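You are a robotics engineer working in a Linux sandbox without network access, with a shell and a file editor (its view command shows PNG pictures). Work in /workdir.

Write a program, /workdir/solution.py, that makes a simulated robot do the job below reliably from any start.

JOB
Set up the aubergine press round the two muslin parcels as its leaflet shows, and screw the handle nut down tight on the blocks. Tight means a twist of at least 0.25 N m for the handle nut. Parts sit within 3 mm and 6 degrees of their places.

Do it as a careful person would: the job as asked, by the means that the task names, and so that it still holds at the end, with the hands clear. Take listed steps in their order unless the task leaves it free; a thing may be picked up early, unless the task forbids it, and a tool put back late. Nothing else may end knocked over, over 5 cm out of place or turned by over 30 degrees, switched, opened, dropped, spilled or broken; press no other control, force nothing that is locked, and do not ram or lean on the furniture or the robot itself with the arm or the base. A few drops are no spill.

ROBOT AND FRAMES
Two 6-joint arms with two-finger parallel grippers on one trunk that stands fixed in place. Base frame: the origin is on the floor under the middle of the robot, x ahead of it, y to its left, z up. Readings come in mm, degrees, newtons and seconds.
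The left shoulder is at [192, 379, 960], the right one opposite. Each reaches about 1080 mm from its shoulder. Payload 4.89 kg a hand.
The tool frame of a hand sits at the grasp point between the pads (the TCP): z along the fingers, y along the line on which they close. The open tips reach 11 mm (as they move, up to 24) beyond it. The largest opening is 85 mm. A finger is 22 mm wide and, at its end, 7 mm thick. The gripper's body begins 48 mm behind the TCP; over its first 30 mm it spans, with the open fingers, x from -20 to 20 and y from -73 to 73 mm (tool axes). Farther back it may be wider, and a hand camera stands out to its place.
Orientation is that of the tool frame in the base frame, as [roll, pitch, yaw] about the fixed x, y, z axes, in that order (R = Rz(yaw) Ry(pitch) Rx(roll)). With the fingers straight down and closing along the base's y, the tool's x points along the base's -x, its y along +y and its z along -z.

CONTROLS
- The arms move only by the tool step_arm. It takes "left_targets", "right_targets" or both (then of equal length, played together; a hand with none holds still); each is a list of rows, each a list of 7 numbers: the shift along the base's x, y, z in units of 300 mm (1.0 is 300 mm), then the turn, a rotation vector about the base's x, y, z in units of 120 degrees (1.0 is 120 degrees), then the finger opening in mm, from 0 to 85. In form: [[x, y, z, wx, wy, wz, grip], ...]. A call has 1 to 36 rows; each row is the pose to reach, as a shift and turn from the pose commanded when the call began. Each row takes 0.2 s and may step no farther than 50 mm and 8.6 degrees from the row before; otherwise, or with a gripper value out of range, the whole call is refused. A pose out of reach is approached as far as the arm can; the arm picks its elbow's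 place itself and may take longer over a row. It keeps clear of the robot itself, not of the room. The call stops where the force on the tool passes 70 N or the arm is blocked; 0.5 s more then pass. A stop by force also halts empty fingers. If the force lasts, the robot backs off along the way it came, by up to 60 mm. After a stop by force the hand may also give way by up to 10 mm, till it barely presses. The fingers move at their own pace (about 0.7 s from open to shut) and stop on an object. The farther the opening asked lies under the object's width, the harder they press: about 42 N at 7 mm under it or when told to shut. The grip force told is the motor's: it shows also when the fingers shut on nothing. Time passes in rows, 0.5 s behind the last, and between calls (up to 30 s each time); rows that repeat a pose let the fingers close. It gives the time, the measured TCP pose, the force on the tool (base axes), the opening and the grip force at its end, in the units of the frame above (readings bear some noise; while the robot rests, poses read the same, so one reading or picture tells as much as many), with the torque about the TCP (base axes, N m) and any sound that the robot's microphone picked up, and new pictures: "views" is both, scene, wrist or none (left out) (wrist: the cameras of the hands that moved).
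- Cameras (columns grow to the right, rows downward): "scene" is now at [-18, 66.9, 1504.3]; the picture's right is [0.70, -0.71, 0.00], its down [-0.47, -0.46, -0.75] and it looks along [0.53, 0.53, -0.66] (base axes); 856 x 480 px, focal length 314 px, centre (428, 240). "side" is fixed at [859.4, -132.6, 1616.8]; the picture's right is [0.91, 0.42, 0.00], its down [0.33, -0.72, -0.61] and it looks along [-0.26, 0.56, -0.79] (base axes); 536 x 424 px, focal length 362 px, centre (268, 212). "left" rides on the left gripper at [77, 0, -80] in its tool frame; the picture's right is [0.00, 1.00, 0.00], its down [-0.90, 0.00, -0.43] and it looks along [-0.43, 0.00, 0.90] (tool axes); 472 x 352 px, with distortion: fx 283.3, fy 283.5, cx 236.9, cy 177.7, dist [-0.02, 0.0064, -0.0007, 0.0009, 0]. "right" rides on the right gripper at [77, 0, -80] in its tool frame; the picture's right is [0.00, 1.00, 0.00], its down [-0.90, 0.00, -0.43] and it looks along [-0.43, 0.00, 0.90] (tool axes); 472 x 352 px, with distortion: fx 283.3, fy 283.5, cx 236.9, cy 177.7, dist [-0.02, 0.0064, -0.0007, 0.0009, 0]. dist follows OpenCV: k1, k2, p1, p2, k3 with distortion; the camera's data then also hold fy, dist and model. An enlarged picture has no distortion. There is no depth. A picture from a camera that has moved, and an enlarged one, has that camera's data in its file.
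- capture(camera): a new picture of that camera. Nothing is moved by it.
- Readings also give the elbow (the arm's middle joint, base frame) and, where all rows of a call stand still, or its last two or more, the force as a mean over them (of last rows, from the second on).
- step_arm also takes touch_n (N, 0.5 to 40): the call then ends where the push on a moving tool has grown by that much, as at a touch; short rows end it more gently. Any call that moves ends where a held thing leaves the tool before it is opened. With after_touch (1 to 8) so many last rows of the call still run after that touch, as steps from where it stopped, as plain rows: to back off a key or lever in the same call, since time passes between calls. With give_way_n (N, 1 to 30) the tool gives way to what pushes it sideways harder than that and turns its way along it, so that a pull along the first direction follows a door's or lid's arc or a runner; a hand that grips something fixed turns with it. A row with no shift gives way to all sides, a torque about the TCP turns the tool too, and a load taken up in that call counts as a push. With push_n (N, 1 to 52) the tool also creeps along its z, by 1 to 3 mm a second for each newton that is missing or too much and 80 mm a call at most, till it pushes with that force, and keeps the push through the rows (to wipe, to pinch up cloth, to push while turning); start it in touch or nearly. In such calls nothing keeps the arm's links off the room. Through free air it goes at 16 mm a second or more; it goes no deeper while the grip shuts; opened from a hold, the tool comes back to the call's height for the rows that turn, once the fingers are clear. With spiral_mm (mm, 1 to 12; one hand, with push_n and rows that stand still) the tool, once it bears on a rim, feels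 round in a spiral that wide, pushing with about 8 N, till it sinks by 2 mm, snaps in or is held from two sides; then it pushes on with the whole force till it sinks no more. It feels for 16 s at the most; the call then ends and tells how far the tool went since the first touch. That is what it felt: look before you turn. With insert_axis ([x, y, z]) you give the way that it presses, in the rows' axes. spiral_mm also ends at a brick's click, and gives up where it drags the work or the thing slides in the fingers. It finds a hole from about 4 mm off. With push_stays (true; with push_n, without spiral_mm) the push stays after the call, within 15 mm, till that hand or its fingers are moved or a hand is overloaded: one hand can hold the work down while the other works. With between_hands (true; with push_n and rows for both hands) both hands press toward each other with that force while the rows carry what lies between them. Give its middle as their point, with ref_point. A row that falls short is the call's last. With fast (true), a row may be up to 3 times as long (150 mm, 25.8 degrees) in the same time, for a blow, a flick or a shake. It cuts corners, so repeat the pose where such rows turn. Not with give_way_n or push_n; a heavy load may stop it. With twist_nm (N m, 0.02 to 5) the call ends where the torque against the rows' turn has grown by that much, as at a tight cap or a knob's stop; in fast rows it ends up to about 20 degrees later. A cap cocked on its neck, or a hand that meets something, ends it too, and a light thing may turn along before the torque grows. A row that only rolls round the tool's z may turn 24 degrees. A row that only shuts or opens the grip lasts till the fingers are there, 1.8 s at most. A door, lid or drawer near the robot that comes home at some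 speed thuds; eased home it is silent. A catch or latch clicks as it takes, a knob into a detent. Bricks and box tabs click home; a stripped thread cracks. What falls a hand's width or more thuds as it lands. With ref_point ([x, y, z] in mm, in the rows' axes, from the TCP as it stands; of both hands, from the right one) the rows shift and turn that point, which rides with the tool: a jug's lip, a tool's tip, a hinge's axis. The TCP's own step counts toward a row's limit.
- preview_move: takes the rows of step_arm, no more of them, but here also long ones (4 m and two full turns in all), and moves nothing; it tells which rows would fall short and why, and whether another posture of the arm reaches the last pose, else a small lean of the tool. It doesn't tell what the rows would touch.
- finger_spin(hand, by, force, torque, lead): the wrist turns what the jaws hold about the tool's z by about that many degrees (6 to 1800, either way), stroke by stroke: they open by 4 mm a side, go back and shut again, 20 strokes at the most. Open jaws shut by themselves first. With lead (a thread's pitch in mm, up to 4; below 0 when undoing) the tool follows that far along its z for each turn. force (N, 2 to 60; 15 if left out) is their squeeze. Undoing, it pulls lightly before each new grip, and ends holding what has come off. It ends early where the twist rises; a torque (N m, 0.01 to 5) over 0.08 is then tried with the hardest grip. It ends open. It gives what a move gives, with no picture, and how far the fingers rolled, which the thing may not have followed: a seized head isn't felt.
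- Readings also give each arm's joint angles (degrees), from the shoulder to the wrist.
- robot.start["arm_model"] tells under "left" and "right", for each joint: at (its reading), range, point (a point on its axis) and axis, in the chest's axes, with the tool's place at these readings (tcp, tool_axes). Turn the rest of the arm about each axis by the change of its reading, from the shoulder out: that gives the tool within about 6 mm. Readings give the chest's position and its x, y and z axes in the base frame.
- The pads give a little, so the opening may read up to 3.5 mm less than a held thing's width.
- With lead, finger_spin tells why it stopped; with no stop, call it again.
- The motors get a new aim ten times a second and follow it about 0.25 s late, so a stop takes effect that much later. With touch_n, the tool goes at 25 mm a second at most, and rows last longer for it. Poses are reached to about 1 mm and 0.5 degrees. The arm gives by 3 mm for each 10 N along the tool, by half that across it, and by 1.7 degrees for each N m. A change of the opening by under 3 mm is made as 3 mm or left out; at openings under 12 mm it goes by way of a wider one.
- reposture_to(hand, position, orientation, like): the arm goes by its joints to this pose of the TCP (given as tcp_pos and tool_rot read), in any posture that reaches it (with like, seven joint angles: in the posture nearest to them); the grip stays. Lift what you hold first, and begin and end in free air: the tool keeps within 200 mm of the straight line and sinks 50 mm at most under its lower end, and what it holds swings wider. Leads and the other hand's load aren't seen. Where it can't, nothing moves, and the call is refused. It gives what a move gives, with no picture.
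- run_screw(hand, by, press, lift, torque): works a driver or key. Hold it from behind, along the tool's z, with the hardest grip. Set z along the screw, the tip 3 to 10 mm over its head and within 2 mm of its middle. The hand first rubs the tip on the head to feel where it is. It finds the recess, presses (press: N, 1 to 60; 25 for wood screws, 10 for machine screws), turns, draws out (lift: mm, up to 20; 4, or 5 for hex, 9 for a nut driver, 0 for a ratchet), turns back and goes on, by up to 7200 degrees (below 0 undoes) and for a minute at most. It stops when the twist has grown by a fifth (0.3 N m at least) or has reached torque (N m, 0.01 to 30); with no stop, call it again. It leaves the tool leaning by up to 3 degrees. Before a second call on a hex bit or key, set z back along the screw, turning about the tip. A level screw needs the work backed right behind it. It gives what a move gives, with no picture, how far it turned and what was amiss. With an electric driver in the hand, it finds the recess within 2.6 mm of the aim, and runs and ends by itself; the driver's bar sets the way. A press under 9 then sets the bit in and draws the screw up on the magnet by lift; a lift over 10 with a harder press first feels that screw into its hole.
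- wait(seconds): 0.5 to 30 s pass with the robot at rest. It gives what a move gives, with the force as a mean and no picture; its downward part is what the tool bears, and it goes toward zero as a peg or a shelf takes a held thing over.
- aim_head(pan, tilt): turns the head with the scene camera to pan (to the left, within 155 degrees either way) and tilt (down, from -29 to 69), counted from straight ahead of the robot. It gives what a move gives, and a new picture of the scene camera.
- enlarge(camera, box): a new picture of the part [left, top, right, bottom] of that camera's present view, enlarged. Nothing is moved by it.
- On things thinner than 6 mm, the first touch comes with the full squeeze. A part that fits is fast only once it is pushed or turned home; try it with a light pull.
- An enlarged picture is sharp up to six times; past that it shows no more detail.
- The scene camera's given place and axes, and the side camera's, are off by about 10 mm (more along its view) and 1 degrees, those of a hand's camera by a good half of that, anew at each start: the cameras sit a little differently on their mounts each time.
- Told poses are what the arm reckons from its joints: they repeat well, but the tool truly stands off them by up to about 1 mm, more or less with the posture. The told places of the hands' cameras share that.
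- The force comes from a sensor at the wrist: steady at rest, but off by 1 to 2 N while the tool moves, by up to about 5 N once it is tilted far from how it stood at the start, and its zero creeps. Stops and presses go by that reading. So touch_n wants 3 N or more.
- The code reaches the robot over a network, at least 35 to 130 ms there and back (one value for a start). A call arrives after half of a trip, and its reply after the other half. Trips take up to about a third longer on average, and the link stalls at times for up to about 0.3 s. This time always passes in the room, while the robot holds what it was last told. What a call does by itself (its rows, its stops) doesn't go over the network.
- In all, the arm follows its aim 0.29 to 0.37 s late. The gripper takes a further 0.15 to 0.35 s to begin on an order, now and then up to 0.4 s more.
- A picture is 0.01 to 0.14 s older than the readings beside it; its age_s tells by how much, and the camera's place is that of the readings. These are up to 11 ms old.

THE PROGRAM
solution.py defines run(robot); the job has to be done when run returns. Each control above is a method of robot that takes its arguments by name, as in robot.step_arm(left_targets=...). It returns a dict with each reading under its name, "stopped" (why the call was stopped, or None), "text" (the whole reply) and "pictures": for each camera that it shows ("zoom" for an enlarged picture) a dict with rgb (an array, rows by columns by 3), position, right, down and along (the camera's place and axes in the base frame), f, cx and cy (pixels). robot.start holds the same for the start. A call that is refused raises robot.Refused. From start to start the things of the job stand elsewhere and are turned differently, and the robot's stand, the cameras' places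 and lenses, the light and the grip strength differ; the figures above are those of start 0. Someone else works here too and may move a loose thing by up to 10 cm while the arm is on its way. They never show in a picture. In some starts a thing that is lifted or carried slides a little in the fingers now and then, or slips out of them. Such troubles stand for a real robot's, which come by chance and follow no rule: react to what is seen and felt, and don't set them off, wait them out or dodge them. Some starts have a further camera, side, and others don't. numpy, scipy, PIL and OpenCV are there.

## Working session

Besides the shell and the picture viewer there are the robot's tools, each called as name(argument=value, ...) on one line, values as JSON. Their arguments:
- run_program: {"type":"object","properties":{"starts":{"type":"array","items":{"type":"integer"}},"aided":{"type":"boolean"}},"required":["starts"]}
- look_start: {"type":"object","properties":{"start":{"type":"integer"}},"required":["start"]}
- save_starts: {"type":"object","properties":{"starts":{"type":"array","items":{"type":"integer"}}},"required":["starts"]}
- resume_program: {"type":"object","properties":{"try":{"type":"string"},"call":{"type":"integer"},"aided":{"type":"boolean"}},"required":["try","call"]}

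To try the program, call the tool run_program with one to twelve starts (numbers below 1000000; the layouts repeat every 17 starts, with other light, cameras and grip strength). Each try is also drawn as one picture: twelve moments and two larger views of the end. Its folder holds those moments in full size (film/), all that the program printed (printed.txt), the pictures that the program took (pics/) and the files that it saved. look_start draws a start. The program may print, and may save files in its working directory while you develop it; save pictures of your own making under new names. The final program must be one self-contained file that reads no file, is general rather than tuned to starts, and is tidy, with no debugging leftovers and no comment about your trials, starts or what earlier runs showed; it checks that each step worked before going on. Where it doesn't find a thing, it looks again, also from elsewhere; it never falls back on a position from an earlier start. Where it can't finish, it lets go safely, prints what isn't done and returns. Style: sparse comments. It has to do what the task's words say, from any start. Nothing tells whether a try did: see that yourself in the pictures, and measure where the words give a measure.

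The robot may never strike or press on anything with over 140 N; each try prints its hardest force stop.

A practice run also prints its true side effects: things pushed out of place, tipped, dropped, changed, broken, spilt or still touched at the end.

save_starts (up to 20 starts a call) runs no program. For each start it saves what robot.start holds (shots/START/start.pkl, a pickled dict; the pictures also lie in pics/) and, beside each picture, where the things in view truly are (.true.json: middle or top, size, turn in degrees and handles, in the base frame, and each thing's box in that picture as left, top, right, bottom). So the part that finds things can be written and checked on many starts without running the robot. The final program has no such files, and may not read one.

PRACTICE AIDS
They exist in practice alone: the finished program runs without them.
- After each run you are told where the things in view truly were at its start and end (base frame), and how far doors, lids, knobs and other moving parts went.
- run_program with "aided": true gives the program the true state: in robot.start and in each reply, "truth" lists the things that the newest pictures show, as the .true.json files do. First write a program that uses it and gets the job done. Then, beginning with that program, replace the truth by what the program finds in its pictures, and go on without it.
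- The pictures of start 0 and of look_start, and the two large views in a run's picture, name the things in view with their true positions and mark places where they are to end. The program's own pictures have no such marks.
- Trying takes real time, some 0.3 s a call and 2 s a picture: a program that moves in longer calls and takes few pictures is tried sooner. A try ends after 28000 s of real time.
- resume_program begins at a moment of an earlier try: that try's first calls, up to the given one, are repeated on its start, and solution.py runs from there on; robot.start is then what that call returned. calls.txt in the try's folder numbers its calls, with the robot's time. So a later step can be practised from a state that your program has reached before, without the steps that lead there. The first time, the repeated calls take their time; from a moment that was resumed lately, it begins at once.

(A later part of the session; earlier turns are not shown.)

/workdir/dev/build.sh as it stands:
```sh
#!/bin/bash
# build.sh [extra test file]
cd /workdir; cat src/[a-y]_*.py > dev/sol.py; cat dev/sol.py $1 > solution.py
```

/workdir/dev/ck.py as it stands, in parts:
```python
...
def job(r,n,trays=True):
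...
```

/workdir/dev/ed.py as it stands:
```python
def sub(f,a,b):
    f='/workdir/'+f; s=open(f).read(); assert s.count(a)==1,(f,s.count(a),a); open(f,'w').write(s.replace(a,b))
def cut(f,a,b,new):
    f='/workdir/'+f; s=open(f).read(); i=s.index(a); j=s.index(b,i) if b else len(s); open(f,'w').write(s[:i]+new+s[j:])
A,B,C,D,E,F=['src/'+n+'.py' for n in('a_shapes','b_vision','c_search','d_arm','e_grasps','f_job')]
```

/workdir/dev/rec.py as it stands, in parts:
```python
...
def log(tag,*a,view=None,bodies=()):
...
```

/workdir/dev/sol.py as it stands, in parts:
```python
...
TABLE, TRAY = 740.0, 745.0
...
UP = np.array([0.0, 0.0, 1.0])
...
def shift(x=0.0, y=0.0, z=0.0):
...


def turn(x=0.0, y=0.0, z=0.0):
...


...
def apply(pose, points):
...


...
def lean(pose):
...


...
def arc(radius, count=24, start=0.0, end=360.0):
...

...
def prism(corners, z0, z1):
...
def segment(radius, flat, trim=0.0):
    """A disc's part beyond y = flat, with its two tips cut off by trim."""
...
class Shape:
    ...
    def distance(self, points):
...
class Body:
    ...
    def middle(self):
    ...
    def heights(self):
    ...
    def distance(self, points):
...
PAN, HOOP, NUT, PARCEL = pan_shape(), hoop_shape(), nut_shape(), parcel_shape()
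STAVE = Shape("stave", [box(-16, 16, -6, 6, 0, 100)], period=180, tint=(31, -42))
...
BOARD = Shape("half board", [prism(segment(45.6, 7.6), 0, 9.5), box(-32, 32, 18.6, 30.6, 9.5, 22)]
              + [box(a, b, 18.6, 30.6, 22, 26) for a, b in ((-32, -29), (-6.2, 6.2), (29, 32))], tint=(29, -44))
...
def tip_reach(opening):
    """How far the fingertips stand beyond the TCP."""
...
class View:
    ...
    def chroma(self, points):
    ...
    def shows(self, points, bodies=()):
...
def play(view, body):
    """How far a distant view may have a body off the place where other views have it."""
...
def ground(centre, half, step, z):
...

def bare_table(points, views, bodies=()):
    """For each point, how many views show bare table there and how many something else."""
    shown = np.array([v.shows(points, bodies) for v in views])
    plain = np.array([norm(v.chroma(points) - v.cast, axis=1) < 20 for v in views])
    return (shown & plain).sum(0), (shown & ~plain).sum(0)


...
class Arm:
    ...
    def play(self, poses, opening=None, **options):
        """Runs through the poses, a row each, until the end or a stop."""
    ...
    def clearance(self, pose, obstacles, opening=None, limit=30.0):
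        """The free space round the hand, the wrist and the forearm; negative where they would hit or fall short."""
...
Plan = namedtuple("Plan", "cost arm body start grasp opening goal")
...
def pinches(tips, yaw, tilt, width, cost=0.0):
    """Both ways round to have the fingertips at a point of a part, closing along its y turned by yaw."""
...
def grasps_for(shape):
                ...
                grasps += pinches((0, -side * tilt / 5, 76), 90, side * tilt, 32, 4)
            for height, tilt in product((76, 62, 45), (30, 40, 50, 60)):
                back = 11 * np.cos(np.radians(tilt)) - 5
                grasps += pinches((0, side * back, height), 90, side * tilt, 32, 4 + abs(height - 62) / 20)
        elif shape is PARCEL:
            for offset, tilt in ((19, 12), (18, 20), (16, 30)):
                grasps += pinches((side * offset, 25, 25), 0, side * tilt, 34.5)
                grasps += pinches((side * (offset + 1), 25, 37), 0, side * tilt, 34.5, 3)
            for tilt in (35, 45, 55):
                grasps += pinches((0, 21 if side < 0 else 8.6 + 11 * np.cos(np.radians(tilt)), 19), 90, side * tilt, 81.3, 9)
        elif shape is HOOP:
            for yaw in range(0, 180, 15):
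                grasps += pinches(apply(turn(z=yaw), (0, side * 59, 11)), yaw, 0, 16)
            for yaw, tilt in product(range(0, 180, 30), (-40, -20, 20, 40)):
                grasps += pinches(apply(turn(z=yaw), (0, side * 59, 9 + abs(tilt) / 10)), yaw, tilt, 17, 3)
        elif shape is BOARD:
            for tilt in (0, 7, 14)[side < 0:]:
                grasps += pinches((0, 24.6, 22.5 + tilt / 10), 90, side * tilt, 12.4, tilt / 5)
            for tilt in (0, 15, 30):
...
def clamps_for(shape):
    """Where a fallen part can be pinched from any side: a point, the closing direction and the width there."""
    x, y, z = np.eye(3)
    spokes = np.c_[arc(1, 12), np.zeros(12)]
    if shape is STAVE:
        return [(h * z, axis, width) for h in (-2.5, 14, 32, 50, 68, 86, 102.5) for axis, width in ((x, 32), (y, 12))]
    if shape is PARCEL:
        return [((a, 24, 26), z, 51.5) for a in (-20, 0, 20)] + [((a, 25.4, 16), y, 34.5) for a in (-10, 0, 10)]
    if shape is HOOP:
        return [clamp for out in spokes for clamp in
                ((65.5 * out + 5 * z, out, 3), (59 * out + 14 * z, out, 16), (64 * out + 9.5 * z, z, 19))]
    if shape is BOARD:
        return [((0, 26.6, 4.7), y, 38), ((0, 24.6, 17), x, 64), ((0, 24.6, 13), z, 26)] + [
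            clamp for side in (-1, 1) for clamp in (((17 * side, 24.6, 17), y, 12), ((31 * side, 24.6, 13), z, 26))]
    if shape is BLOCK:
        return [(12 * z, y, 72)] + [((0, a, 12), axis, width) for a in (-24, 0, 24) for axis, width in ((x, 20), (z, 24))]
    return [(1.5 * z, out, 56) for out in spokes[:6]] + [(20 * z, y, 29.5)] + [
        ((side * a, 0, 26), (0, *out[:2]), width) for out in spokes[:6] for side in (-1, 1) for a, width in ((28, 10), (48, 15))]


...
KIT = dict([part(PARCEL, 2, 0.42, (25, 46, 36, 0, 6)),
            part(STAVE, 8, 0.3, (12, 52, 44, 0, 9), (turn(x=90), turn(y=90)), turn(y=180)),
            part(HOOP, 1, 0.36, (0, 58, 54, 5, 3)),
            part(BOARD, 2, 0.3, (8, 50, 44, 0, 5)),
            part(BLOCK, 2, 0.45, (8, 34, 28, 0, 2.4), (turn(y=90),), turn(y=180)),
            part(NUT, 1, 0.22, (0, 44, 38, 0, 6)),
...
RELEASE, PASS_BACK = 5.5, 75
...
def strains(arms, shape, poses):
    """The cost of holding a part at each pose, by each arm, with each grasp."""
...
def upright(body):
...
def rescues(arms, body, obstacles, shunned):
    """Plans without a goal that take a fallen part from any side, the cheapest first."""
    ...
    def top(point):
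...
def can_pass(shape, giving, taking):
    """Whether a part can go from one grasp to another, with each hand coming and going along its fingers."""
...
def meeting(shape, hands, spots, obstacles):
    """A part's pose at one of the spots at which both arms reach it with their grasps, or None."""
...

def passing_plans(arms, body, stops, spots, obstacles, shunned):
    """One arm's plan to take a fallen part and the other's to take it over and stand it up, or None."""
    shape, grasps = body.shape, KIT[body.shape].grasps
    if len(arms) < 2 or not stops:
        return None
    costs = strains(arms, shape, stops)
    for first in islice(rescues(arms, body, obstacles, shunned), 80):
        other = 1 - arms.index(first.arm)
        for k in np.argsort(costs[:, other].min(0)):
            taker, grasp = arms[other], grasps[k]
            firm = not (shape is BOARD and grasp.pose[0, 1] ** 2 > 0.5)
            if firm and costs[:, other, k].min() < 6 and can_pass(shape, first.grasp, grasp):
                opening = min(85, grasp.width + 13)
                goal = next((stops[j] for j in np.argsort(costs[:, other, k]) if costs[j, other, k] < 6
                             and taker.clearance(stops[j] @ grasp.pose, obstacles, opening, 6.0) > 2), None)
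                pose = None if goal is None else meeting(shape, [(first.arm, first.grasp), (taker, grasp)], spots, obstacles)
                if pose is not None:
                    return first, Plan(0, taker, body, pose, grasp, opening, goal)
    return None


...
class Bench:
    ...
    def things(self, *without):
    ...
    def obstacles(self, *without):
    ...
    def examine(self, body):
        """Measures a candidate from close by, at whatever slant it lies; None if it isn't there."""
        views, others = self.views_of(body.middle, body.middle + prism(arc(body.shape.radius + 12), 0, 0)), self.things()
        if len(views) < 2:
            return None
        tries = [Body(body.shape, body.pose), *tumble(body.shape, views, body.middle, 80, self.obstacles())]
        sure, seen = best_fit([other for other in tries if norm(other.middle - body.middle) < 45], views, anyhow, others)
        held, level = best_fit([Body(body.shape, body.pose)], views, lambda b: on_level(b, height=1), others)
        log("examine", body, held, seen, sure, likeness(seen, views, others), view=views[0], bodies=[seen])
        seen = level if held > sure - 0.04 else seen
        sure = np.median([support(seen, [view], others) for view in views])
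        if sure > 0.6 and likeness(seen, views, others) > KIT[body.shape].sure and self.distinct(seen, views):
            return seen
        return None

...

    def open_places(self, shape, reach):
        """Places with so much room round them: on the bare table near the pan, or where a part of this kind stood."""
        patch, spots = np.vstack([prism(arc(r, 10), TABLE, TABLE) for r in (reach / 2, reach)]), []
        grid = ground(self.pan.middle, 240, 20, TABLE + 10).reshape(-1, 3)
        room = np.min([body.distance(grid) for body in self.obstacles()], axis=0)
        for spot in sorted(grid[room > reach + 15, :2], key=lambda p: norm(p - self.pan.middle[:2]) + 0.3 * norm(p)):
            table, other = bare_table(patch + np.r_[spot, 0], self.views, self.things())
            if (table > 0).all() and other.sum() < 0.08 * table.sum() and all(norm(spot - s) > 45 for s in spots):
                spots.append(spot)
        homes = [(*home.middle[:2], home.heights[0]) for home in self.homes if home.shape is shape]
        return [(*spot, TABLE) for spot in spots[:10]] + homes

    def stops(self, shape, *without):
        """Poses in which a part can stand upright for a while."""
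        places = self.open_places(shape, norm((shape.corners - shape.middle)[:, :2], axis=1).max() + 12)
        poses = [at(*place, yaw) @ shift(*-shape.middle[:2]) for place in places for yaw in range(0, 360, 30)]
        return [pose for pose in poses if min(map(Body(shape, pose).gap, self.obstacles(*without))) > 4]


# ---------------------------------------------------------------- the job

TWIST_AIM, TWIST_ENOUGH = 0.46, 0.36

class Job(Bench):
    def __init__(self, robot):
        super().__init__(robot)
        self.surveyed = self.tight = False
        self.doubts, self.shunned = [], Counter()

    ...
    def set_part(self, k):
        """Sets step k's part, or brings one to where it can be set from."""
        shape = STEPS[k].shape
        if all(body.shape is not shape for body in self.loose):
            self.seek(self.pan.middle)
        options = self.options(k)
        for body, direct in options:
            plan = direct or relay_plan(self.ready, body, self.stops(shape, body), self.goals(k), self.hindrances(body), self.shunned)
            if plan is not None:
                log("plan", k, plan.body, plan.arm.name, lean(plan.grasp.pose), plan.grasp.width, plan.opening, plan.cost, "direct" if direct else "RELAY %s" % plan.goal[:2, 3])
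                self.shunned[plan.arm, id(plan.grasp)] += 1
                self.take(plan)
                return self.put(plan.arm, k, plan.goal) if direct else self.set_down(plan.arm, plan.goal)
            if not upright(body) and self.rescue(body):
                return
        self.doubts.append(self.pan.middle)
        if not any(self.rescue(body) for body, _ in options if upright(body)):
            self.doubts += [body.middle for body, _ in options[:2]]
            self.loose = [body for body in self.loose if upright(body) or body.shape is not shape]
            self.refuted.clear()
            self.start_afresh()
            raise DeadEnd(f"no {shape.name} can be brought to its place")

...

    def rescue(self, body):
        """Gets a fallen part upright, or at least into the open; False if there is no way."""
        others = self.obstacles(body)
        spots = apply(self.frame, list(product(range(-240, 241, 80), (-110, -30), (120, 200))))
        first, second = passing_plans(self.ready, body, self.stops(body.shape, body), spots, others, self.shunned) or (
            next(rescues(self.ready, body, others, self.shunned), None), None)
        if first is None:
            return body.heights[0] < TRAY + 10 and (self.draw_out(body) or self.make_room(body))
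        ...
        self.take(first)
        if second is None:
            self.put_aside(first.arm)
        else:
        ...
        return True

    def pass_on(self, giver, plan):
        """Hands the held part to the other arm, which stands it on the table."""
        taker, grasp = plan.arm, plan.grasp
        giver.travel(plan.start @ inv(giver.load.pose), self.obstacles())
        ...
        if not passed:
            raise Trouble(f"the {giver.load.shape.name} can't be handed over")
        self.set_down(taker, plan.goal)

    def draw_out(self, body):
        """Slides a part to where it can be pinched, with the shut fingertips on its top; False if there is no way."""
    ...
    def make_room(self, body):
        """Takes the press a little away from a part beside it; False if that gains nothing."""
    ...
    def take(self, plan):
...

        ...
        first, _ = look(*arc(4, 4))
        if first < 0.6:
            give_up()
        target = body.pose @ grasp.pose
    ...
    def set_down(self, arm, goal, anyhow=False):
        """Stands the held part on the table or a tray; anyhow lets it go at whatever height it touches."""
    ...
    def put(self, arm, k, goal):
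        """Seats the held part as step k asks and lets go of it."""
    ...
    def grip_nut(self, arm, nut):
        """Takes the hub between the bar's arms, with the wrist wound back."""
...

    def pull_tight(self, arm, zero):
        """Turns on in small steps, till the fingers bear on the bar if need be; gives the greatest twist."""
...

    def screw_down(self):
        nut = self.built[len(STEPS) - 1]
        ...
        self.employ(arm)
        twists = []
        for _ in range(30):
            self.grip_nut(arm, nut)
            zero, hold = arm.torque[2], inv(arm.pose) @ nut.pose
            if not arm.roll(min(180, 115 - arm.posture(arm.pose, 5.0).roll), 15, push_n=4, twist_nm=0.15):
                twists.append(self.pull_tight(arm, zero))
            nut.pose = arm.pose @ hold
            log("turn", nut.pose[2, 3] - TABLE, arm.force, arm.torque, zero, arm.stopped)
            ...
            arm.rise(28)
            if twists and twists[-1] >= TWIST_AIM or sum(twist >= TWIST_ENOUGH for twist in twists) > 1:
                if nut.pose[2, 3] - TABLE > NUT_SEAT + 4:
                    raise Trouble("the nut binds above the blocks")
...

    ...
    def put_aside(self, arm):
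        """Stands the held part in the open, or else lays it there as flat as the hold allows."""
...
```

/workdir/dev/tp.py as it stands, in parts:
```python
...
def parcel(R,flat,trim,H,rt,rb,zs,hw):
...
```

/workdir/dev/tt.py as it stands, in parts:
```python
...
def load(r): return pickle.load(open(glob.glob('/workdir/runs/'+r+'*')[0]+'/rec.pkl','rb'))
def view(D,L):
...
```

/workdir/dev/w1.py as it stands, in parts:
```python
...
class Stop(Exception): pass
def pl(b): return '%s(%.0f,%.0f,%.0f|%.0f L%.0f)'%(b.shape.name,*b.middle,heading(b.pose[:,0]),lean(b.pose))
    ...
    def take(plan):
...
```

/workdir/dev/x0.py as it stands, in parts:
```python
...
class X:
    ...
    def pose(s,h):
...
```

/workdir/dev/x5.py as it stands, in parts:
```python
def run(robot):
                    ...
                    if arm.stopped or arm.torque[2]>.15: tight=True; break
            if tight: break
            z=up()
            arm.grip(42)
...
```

View /workdir/m0.png

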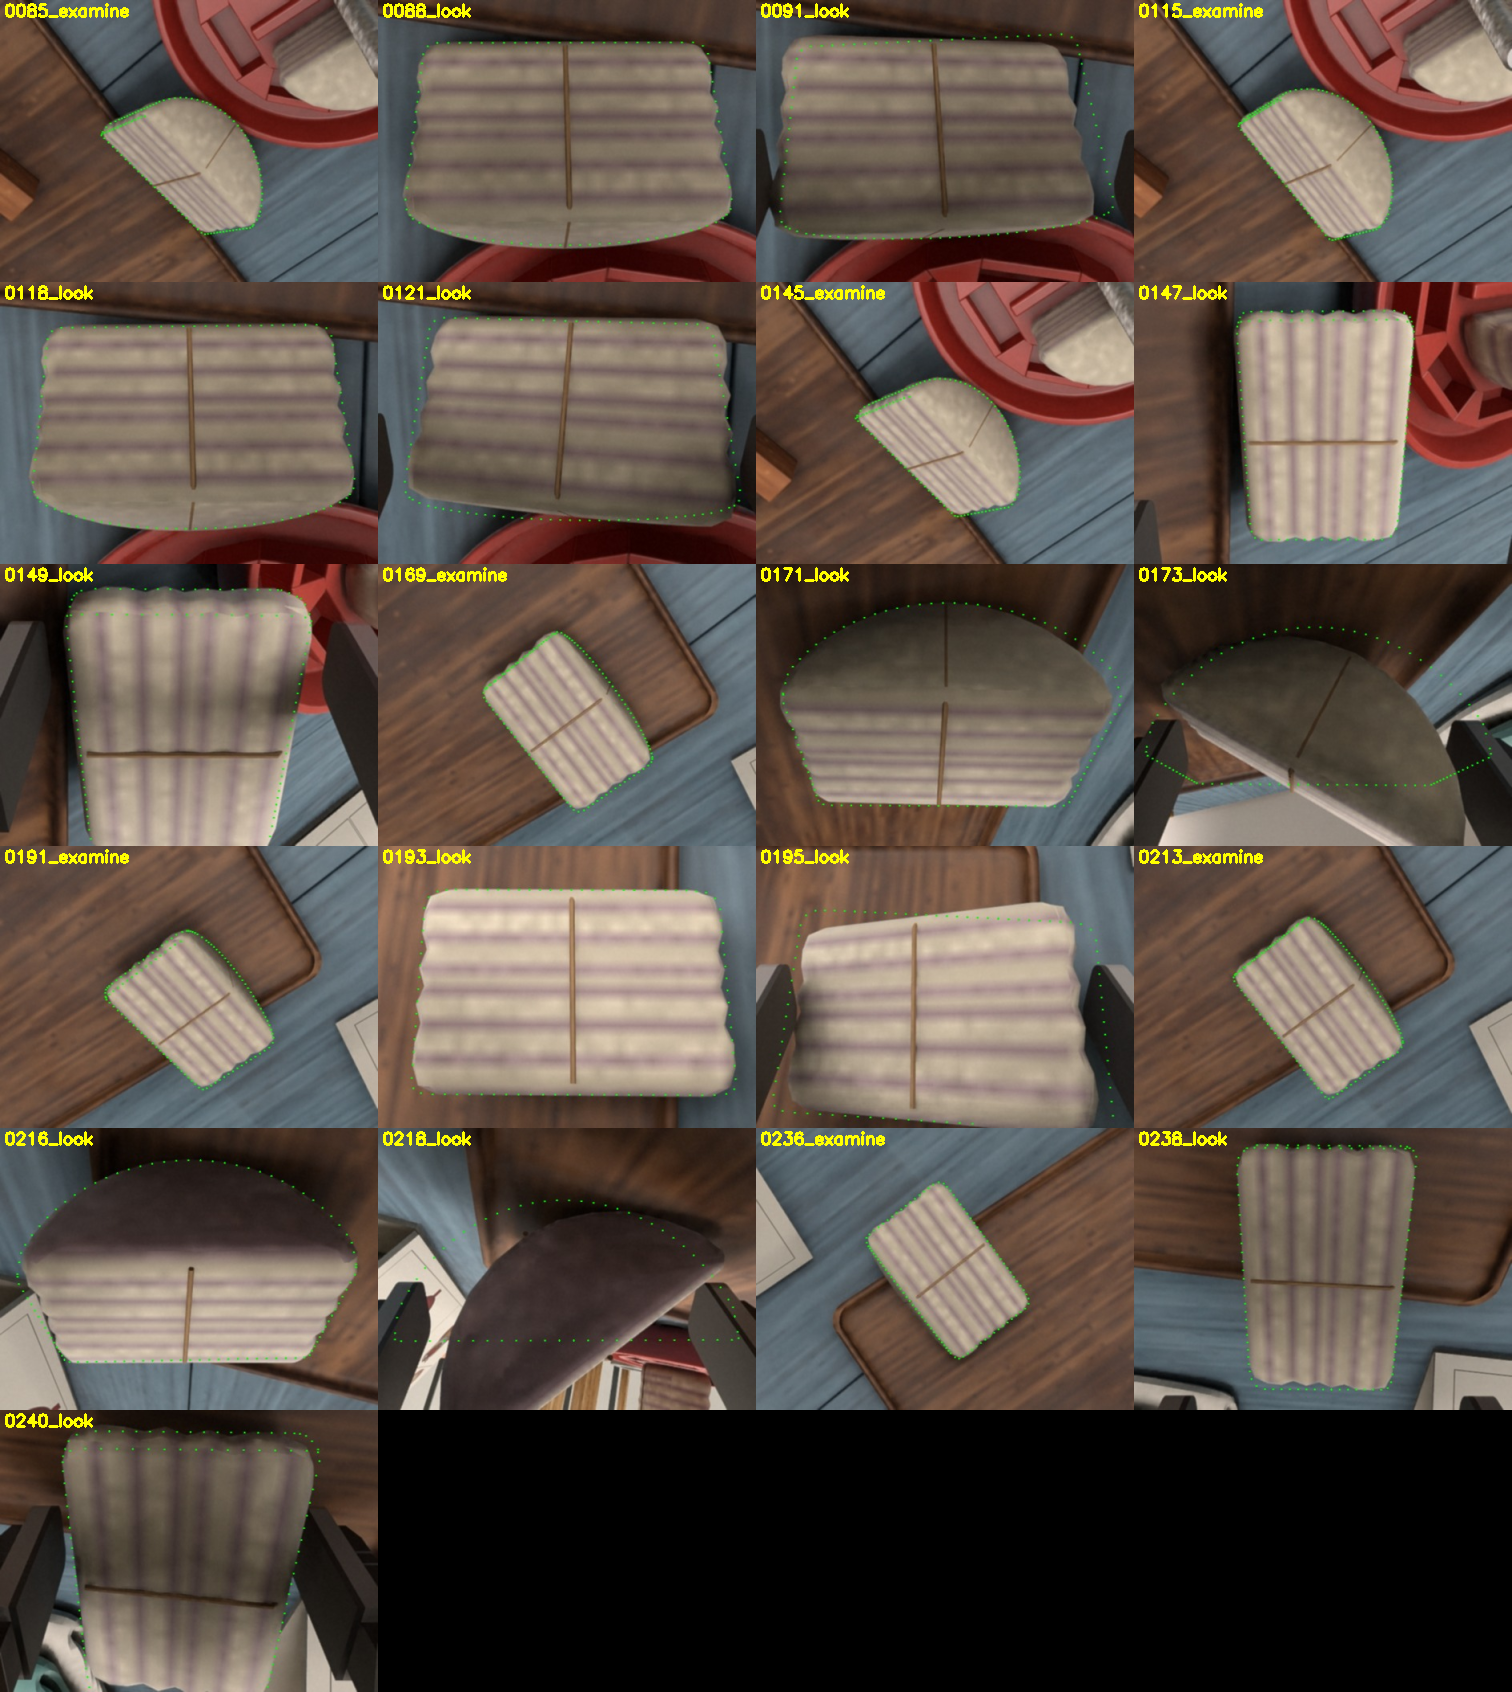

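```bash
cd /workdir/dev; for s in 46 49 50; do grep " turn " ../runs/040_start$s/log.txt | sed -E 's/.*\] (-?[0-9.]+) .*/\1/' | tr '\n' ' '; echo; done; cat > w8.py <<'E'
from w1 import *
J=job('040_start53',int(sys.argv[1]))
b=[b for b in J.loose if b.shape is PARCEL][0]; others=J.obstacles(b); print(pl(b),b.pose[:3,:3].round(2))
R=list(islice(rescues(J.ready,b,others,Counter()),200)); print(len(R),Counter(r.arm.name for r in R))
G=KIT[PARCEL].grasps
for i,r in enumerate(R):
    ok=[k for k,g in enumerate(G) if can_pass(PARCEL,r.grasp,g)]
    if ok or i<3: print(i,r.arm.name,'tips',apply(r.grasp.pose,(0,0,tip_reach(r.grasp.width))).round(0),'dir',r.grasp.pose[:3,2].round(2),ok)
E
python3 w8.py 310 | head -30
```

```text
0.00 0.00 0.00 0.00 0.00 0.01 0.01 0.02 -0.01 0.01 0.01 0.00 0.09 
0.06 0.02 0.03 0.04 0.06 0.06 0.07 0.03 0.04 0.02 0.06 0.02 0.04 0.05 0.04 
0.01 0.00 0.02 0.02 0.00 0.01 0.02 -0.01 0.02 0.03 0.01 0.01 0.00 
parcel(908,-262,764|-180 L89) [[-0.96 -0.26  0.  ]
 [-0.01  0.02 -1.  ]
 [ 0.26 -0.96 -0.02]]
43 Counter({'right': 43})
0 right tips [-3. 36. 26.] dir [-0.26  0.96 -0.  ] [4, 5, 8, 9]
1 right tips [-7. 34. 26.] dir [-0.55  0.84 -0.  ] [0, 1, 2, 3, 4, 5, 6, 7, 8, 9, 10, 11, 30, 31]
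2 right tips [17. 36. 26.] dir [-0.26  0.96 -0.  ] [0, 1, 2, 3, 4, 5, 6, 7, 8, 9, 10, 11]
3 right tips [-2. 30. 26.] dir [-0.26  0.96 -0.  ] [2, 3, 4, 5, 6, 7, 8, 9, 10, 11]
4 right tips [-23.  36.  26.] dir [-0.26  0.96 -0.  ] [26, 27]
6 right tips [13. 34. 26.] dir [-0.55  0.84 -0.  ] [0, 1, 2, 3, 4, 5, 6, 7, 8, 9, 10, 11, 30, 31]
7 right tips [-3. 29. 26.] dir [-0.55  0.84 -0.  ] [0, 1, 2, 3, 4, 5, 6, 7, 8, 9, 10, 11, 30, 31]
8 right tips [11. 32. 26.] dir [-0.78  0.63  0.  ] [0, 1, 2, 3, 4, 5, 6, 7, 8, 9, 10, 11, 32, 33, 34, 35]
9 right tips [18. 30. 26.] dir [-0.26  0.96 -0.  ] [0, 1, 2, 3, 4, 5, 6, 7, 8, 9, 10, 11]
10 right tips [-0. 25. 26.] dir [-0.26  0.96 -0.  ] [0, 1, 2, 3, 4, 5, 6, 7, 8, 9, 10, 11]
11 right tips [-5. 28. 26.] dir [-0.78  0.63  0.  ] [0, 1, 2, 3, 4, 5, 6, 7, 8, 9, 10, 11, 30, 31, 32, 33, 34, 35]
12 right tips [-22.  30.  26.] dir [-0.26  0.96 -0.  ] [22, 23, 26, 27]
13 right tips [ 0. 23. 26.] dir [-0.26  0.96 -0.  ] [0, 1, 2, 3, 4, 5, 6, 7, 8, 9, 10, 11]
14 right tips [-23.  29.  26.] dir [-0.55  0.84 -0.  ] [30, 31]
15 right tips [17. 29. 26.] dir [-0.55  0.84 -0.  ] [0, 1, 2, 3, 4, 5, 6, 7, 8, 9, 10, 11, 30, 31]
16 right tips [-1. 25. 26.] dir [-0.55  0.84 -0.  ] [0, 1, 2, 3, 4, 5, 6, 7, 8, 9, 10, 11, 30, 31]
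17 right tips [ 1. 21. 26.] dir [-0.26  0.96 -0.  ] [0, 1, 2, 3, 4, 5, 6, 7, 8, 9, 10, 11]
18 right tips [20. 25. 26.] dir [-0.26  0.96 -0.  ] [0, 1, 2, 3, 4, 5, 6, 7, 8, 9, 10, 11]
19 right tips [ 1. 23. 26.] dir [-0.55  0.84 -0.  ] [0, 1, 2, 3, 4, 5, 6, 7, 8, 9, 10, 11, 30, 31]
21 right tips [15. 28. 26.] dir [-0.78  0.63  0.  ] [0, 1, 2, 3, 4, 5, 6, 7, 8, 9, 10, 11, 32, 33, 34, 35]
22 right tips [-1. 25. 26.] dir [-0.78  0.63  0.  ] [0, 1, 2, 3, 4, 5, 6, 7, 8, 9, 10, 11, 30, 31, 32, 33, 34, 35]
23 right tips [ 2. 21. 26.] dir [-0.55  0.84 -0.  ] [0, 1, 2, 3, 4, 5, 6, 7, 8, 9, 10, 11, 30, 31]
24 right tips [20. 23. 26.] dir [-0.26  0.96 -0.  ] [0, 1, 2, 3, 4, 5, 6, 7, 8, 9, 10, 11]
25 right tips [-20.  25.  26.] dir [-0.26  0.96 -0.  ] [22, 23, 26, 27, 28, 29]
26 right tips [-21.  25.  26.] dir [-0.55  0.84 -0.  ] [30, 31]
27 right tips [19. 25. 26.] dir [-0.55  0.84 -0.  ] [0, 1, 2, 3, 4, 5, 6, 7, 8, 9, 10, 11, 30, 31]
```

```bash
cd /workdir/dev; cat > w9.py <<'E'
from ck import *
face=np.c_[(segment(43.2,7.6,9.7)-(0,24))*0.6+(0,24),np.zeros(19)]
for r in ('040_start53','040_start49','040_start46','040_start54','034_start39'):
    D=load(r); n=0
    for L in D['logs']:
        if L['tag']!='examine' or L['bodies'][0][0]!='parcel': continue
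        b=Body(PARCEL,L['bodies'][0][1]); V=[view(D,dict(pic=L['pic']-k)) for k in range(3)]; o=[]
        for z in (0,51.9):
            P=apply(b.pose,face+z*UP); c=[v.chroma(P[v.shows(P,[b])])-v.cast for v in V if v.shows(P,[b]).any()]
            o.append([x.mean(0).round(0).tolist() for x in c])
        n+=1
        if n<(12 if '53' in r else 3): print(r[:3],r[-2:],L['n'],'L%.0f'%lean(b.pose),'bottom',o[0],'top',o[1])
E
python3 w9.py
```

```text
040 53 85 L48 bottom [] top [[22.0, -20.0], [20.0, -17.0], [22.0, -21.0]]
040 53 115 L50 bottom [] top [[22.0, -20.0], [20.0, -17.0], [22.0, -21.0]]
040 53 145 L53 bottom [[22.0, -20.0], [21.0, -16.0], [22.0, -20.0]] top []
040 53 169 L88 bottom [[33.0, -16.0], [33.0, -18.0]] top [[24.0, -21.0]]
040 53 191 L89 bottom [[21.0, -19.0], [26.0, -22.0]] top [[25.0, -13.0], [31.0, -16.0]]
040 53 213 L86 bottom [[25.0, -22.0]] top [[27.0, -13.0], [31.0, -16.0]]
040 53 236 L84 bottom [[28.0, -14.0], [33.0, -16.0]] top [[20.0, -20.0]]
040 53 260 L87 bottom [] top [[25.0, -20.0], [24.0, -19.0], [24.0, -21.0]]
040 53 280 L88 bottom [[30.0, -22.0], [25.0, -20.0], [25.0, -22.0]] top []
040 53 304 L89 bottom [[31.0, -16.0], [28.0, -13.0]] top [[21.0, -20.0], [28.0, -26.0]]
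040 53 327 L85 bottom [[31.0, -16.0], [32.0, -17.0], [31.0, -11.0]] top []
040 49 94 L1 bottom [] top [[21.0, -22.0], [20.0, -21.0], [21.0, -21.0]]
040 46 76 L0 bottom [] top [[20.0, -19.0], [20.0, -19.0], [20.0, -20.0]]
040 54 80 L2 bottom [] top [[21.0, -22.0], [21.0, -21.0], [21.0, -21.0]]
034 39 129 L2 bottom [] top [[19.0, -19.0], [19.0, -19.0], [19.0, -19.0]]
034 39 136 L8 bottom [] top [[19.0, -19.0], [19.0, -19.0], [18.0, -17.0]]
```

```bash
cd /workdir/dev; cat > e7.py <<'E'
from ed import *
sub(E,'''            for tilt in (35, 45, 55):
                grasps += pinches((0, 21 if side < 0 else 8.6 + 11 * np.cos(np.radians(tilt)), 19), 90, side * tilt, 81.3, 9)
''','')
sub(E,"z, 51.5) for a in (-20, 0, 20)] + [((a, 25.4, 16), y, 34.5) for a in (-10, 0, 10)]","z, 53) for a in (-20, 0, 20)] + [((a, 25.4, 16), y, 34.5) for a in (-10, 0, 10)]")
cut(E,"def passing_plans(",None,'''def passing_plans(arms, body, goals, spots, obstacles, shunned):
    """One arm's plan to take a fallen part and the other's to take it over and set it at a goal, or None."""
    shape, grasps = body.shape, KIT[body.shape].grasps
    if len(arms) < 2 or not goals:
        return None
    costs = strains(arms, shape, goals)

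    @lru_cache(maxsize=None)
    def goal_for(arm, k):
        opening = min(85, grasps[k].width + RELEASE)
        return next((goals[j] for j in np.argsort(costs[:, arm, k]) if costs[j, arm, k] < 6
                     and arms[arm].clearance(goals[j] @ grasps[k].pose, obstacles, opening, 6.0) >= 0), None)

    for first in islice(rescues(arms, body, obstacles, shunned), 80):
        other = 1 - arms.index(first.arm)
        for k in np.argsort(costs[:, other].min(0)):
            taker, grasp, goal = arms[other], grasps[k], goal_for(other, k)
            firm = not (shape is BOARD and grasp.pose[0, 1] ** 2 > 0.5)
            if firm and goal is not None and can_pass(shape, first.grasp, grasp):
                pose = meeting(shape, [(first.arm, first.grasp), (taker, grasp)], spots, obstacles)
                if pose is not None:
                    return first, Plan(0, taker, body, pose, grasp, min(85, grasp.width + 13), goal)
    return None
''')
sub(C,'''def bare_table(''','''def turn_right_side_up(parcel, views):
    """Turns a parcel's model over if the purple underside shows where it has the top."""
    face, purple = np.c_[0.6 * segment(43.2, 7.6, 9.7) + (0, 10), np.zeros(19)], 0.0
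    for view, (height, side) in product(views, ((0, -1), (51.9, 1))):
        points = apply(parcel.pose, face + height * UP)
        sight = view.pose[:3, 3] - points[0]
        if side * sight @ parcel.pose[:3, 2] > 0:
            purple += (np.median((view.chroma(points) - view.cast).sum(1)) - 9) * sight @ parcel.pose[:3, 2]
    if purple > 0:
        parcel.pose = parcel.pose @ shift(z=51.9) @ turn(y=180)


def bare_table(''')
sub(F,'''        seen = level if held > sure - 0.04 else seen
''','''        seen = level if held > sure - 0.04 else seen
        if seen.shape is PARCEL:
            turn_right_side_up(seen, views)
''')
cut(F,"    def open_places(","    def stops(",'''    def open_places(self, shape, reach):
        """Places with so much room round them: on the bare table near the pan, on a tray, or where such a part stood."""
        def roomy(grid, room):
            free = np.min([body.distance(grid) for body in self.obstacles()], axis=0) > room
            return sorted(grid[free, :2], key=lambda p: norm(p - self.pan.middle[:2]) + 0.3 * norm(p))

        def bare(spot):
            points = np.vstack([prism(arc(r, 10) + spot, TABLE, TABLE) for r in (reach / 2, reach)])
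            table, other = bare_table(points, self.views, self.things())
            return (table > 0).all() and other.sum() < 0.08 * table.sum()

        spots = [(*spot, TABLE) for spot in roomy(ground(self.pan.middle, 240, 20, TABLE + 10).reshape(-1, 3), reach + 15) if bare(spot)]
        floors = [apply(tray.pose, ground((0, 0), 100, 10, 10).reshape(-1, 3)) for tray in self.trays.values()]
        spots += [(*spot, TRAY) for spot in (roomy(np.vstack(floors), reach) if floors else ())]
        places = []
        for spot in spots:
            if all(norm(np.subtract(spot, place)) > 45 for place in places):
                places.append(spot)
        return places[:10] + [(*home.middle[:2], home.heights[0]) for home in self.homes if home.shape is shape]

''')
cut(F,"    def rescue(self, body):","        taker, grasp = plan.arm, plan.grasp",'''    def rescue(self, body, k):
        """Gets a fallen part to step k's place, or else upright, or at least into the open; False if there is no way."""
        others = self.obstacles(body)
        spots = apply(self.frame, list(product(range(-240, 241, 80), (-110, -30), (120, 200))))
        direct = passing_plans(self.ready, body, self.goals(k), spots, others, self.shunned)
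        first, second = (direct or passing_plans(self.ready, body, self.stops(body.shape, body), spots, others, self.shunned)
                         or (next(rescues(self.ready, body, others, self.shunned), None), None))
        if first is None:
            return body.heights[0] < TRAY + 10 and (self.draw_out(body) or self.make_room(body))
        log("rescue", body, body.pose[2, 2], first.arm.name, lean(body.pose @ first.grasp.pose), first.grasp.width, first.opening, *([] if second is None else ["PASS", bool(direct), second.start[:3, 3], lean(second.start @ second.grasp.pose), second.grasp.width, second.goal[:3, 3]]))
        self.take(first)
        if second is None:
            self.put_aside(first.arm)
        else:
            self.pass_on(first.arm, second)
            self.deliver(second, k if direct else None)
        return True

    def deliver(self, plan, k):
        """Brings the held part to the plan's goal: step k's place, or else a stop."""
        if k is None:
            self.set_down(plan.arm, plan.goal)
        else:
            self.put(plan.arm, k, plan.goal)

    def pass_on(self, giver, plan):
        """Hands the held part to the other arm."""
''')
sub(F,'''can't be handed over")
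        self.set_down(taker, plan.goal)
''','''can't be handed over")
''')
sub(F,"return self.put(plan.arm, k, plan.goal) if direct else self.set_down(plan.arm, plan.goal)","return self.deliver(plan, k if direct else None)")
sub(F,"and self.rescue(body):","and self.rescue(body, k):")
sub(F,"any(self.rescue(body) for","any(self.rescue(body, k) for")
sub(F,"        if first < 0.6:\n","        if first < (0.45 if body.shape is PARCEL and not upright(body) else 0.6):\n")
cut(F,"    def pull_tight(","    def screw_down(",'''    def pull_tight(self, arm, zero, aim):
        """Turns on in small steps, till the fingers bear on the bar if need be; True once the twist is at the aim."""
        twists = []
        for _ in range(18):
            arm.play([arm.pose @ turn(z=angle) for angle in (1.5, 3, 3, 3)], twist_nm=0.5)
            twists.append(arm.torque[2] - zero)
            if arm.torque[2] - zero >= aim or arm.stopped:
                break
        log("tight", np.array(twists), aim, arm.width, arm.stopped)
        return arm.torque[2] - zero >= aim

''')
sub(F,'''        twists = []
        for _ in range(30):
            self.grip_nut(arm, nut)
            zero, hold = arm.torque[2], inv(arm.pose) @ nut.pose
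''','''        for _ in range(30):
            self.grip_nut(arm, nut)
            zero, hold, tight = arm.torque[2], inv(arm.pose) @ nut.pose, False
''')
sub(F,"                twists.append(self.pull_tight(arm, zero))\n",'''                tight = self.pull_tight(arm, zero, TWIST_AIMS[min(self.pulls, len(TWIST_AIMS) - 1)])
                self.pulls += 1
''')
sub(F,"            if twists and twists[-1] >= TWIST_AIM or sum(twist >= TWIST_ENOUGH for twist in twists) > 1:\n","            if tight:\n")
sub(F,"TWIST_AIM, TWIST_ENOUGH = 0.46, 0.36","# The fingers may slip round the hub before the first aim is reached; all lie well over the 0.25 N m asked.\nTWIST_AIMS = 0.46, 0.40, 0.37, 0.35, 0.33")
sub(F,"self.doubts, self.shunned = [], Counter()","self.doubts, self.shunned, self.pulls = [], Counter(), 0")
E
python3 e7.py; ./build.sh dev/rec.py; cat > w10.py <<'E'
from w1 import *
def pj(J,b,k):
    others=J.obstacles(b); spots = apply(J.frame, list(product(range(-240, 241, 80), (-110, -30), (120, 200))))
    for name,goals in (('direct',J.goals(k)),('stops',J.stops(b.shape,b))):
        t=time.time(); r=passing_plans(J.ready,b,goals,spots,others,Counter())
        print('  ',name,len(goals),r and (r[0].arm.name,round(r[0].grasp.width),round(lean(r[1].grasp.pose)),r[1].goal[:3,3].round(0)),'%.0fs'%(time.time()-t))
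if __name__=='__main__':
  for n in (85,310):
    J=job('040_start53',n+2); b=[b for b in J.loose if b.shape is PARCEL]
    if not b: continue
    b=b[0]; print(n,pl(b)); pj(J,b,1)
  print(np.round(J.open_places(PARCEL,57)),np.round(J.open_places(STAVE,29)))
  for name,R in (('upside',turn(y=180)),('flatdown',turn(x=90))):
   for yaw in (0,90):
    b.pose=turn(z=yaw)@R; b.pose=shift(*((890,-300,745)-np.r_[b.middle[:2],b.heights[0]]))@b.pose; print(name,yaw); pj(J,b,1)
  D=load('040_start53')
  for L in D['logs']:
    if L['tag']=='examine':
        b=Body(PARCEL,L['bodies'][0][1].copy()); V=[view(D,dict(pic=L['pic']-k)) for k in range(3)]; turn_right_side_up(b,V); print(L['n'],b.pose[:3,2].round(1),end='; ')
E
python3 w10.py
```

```text
85 parcel(808,-158,769|3 L47)
   direct 1 None 1s
   stops 50 None 1s
310 parcel(908,-262,764|-180 L89)
   direct 1 ('right', 53, 20, array([781., -50., 765.])) 0s
   stops 26 None 1s
[[ 875. -352.  745.]
 [ 907. -265.  745.]
 [ 896. -381.  745.]] [[ 634.  -49.  740.]
 [ 654. -109.  740.]
 [ 914.  -49.  740.]
 [ 894. -129.  740.]
 [ 914.   11.  740.]
 [1014. -289.  740.]
 [ 717. -216.  745.]
 [ 804.  118.  745.]
 [ 807. -225.  745.]
 [ 735.  178.  745.]]
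upside 0
   direct 1 ('right', 34, 30, array([781., -50., 765.])) 0s
   stops 14 None 1s
upside 90
   direct 1 ('right', 34, 30, array([781., -50., 765.])) 0s
   stops 14 None 1s
flatdown 0
   direct 1 ('right', 53, 30, array([781., -50., 765.])) 0s
   stops 14 None 1s
flatdown 90
   direct 1 ('right', 53, 30, array([781., -50., 765.])) 0s
   stops 14 None 1s
85 [-0.1  0.7  0.7]; 115 [-0.1  0.8  0.6]; 145 [0.  0.8 0.6]; 169 [ 0.  1. -0.]; 191 [0. 1. 0.]; 213 [ 0.   1.  -0.1]; 236 [ 0.   1.  -0.1]; 260 [-1. -0.  0.]; 280 [-1. -0.  0.]; 304 [ 0. -1. -0.]; 327 [ 0.7 -0.7 -0.1]; 351 [ 0.7 -0.7  0.1]; 372 [ 0.7 -0.7 -0. ]; 396 [ 1.  0. -0.]; 416 [ 1.   0.  -0.1]; 438 [ 1. -0. -0.]; 462 [-0.  1. -0.]; 482 [-0.   1.  -0.1]; 502 [-0.  1.  0.]; 526 [-1.  0.  0.]; 550 [-0.7 -0.7 -0.1]; 573 [-0.6 -0.8  0.1]; 594 [-0.6 -0.8  0. ]; 617 [-0.6 -0.8 -0. ]; 
```

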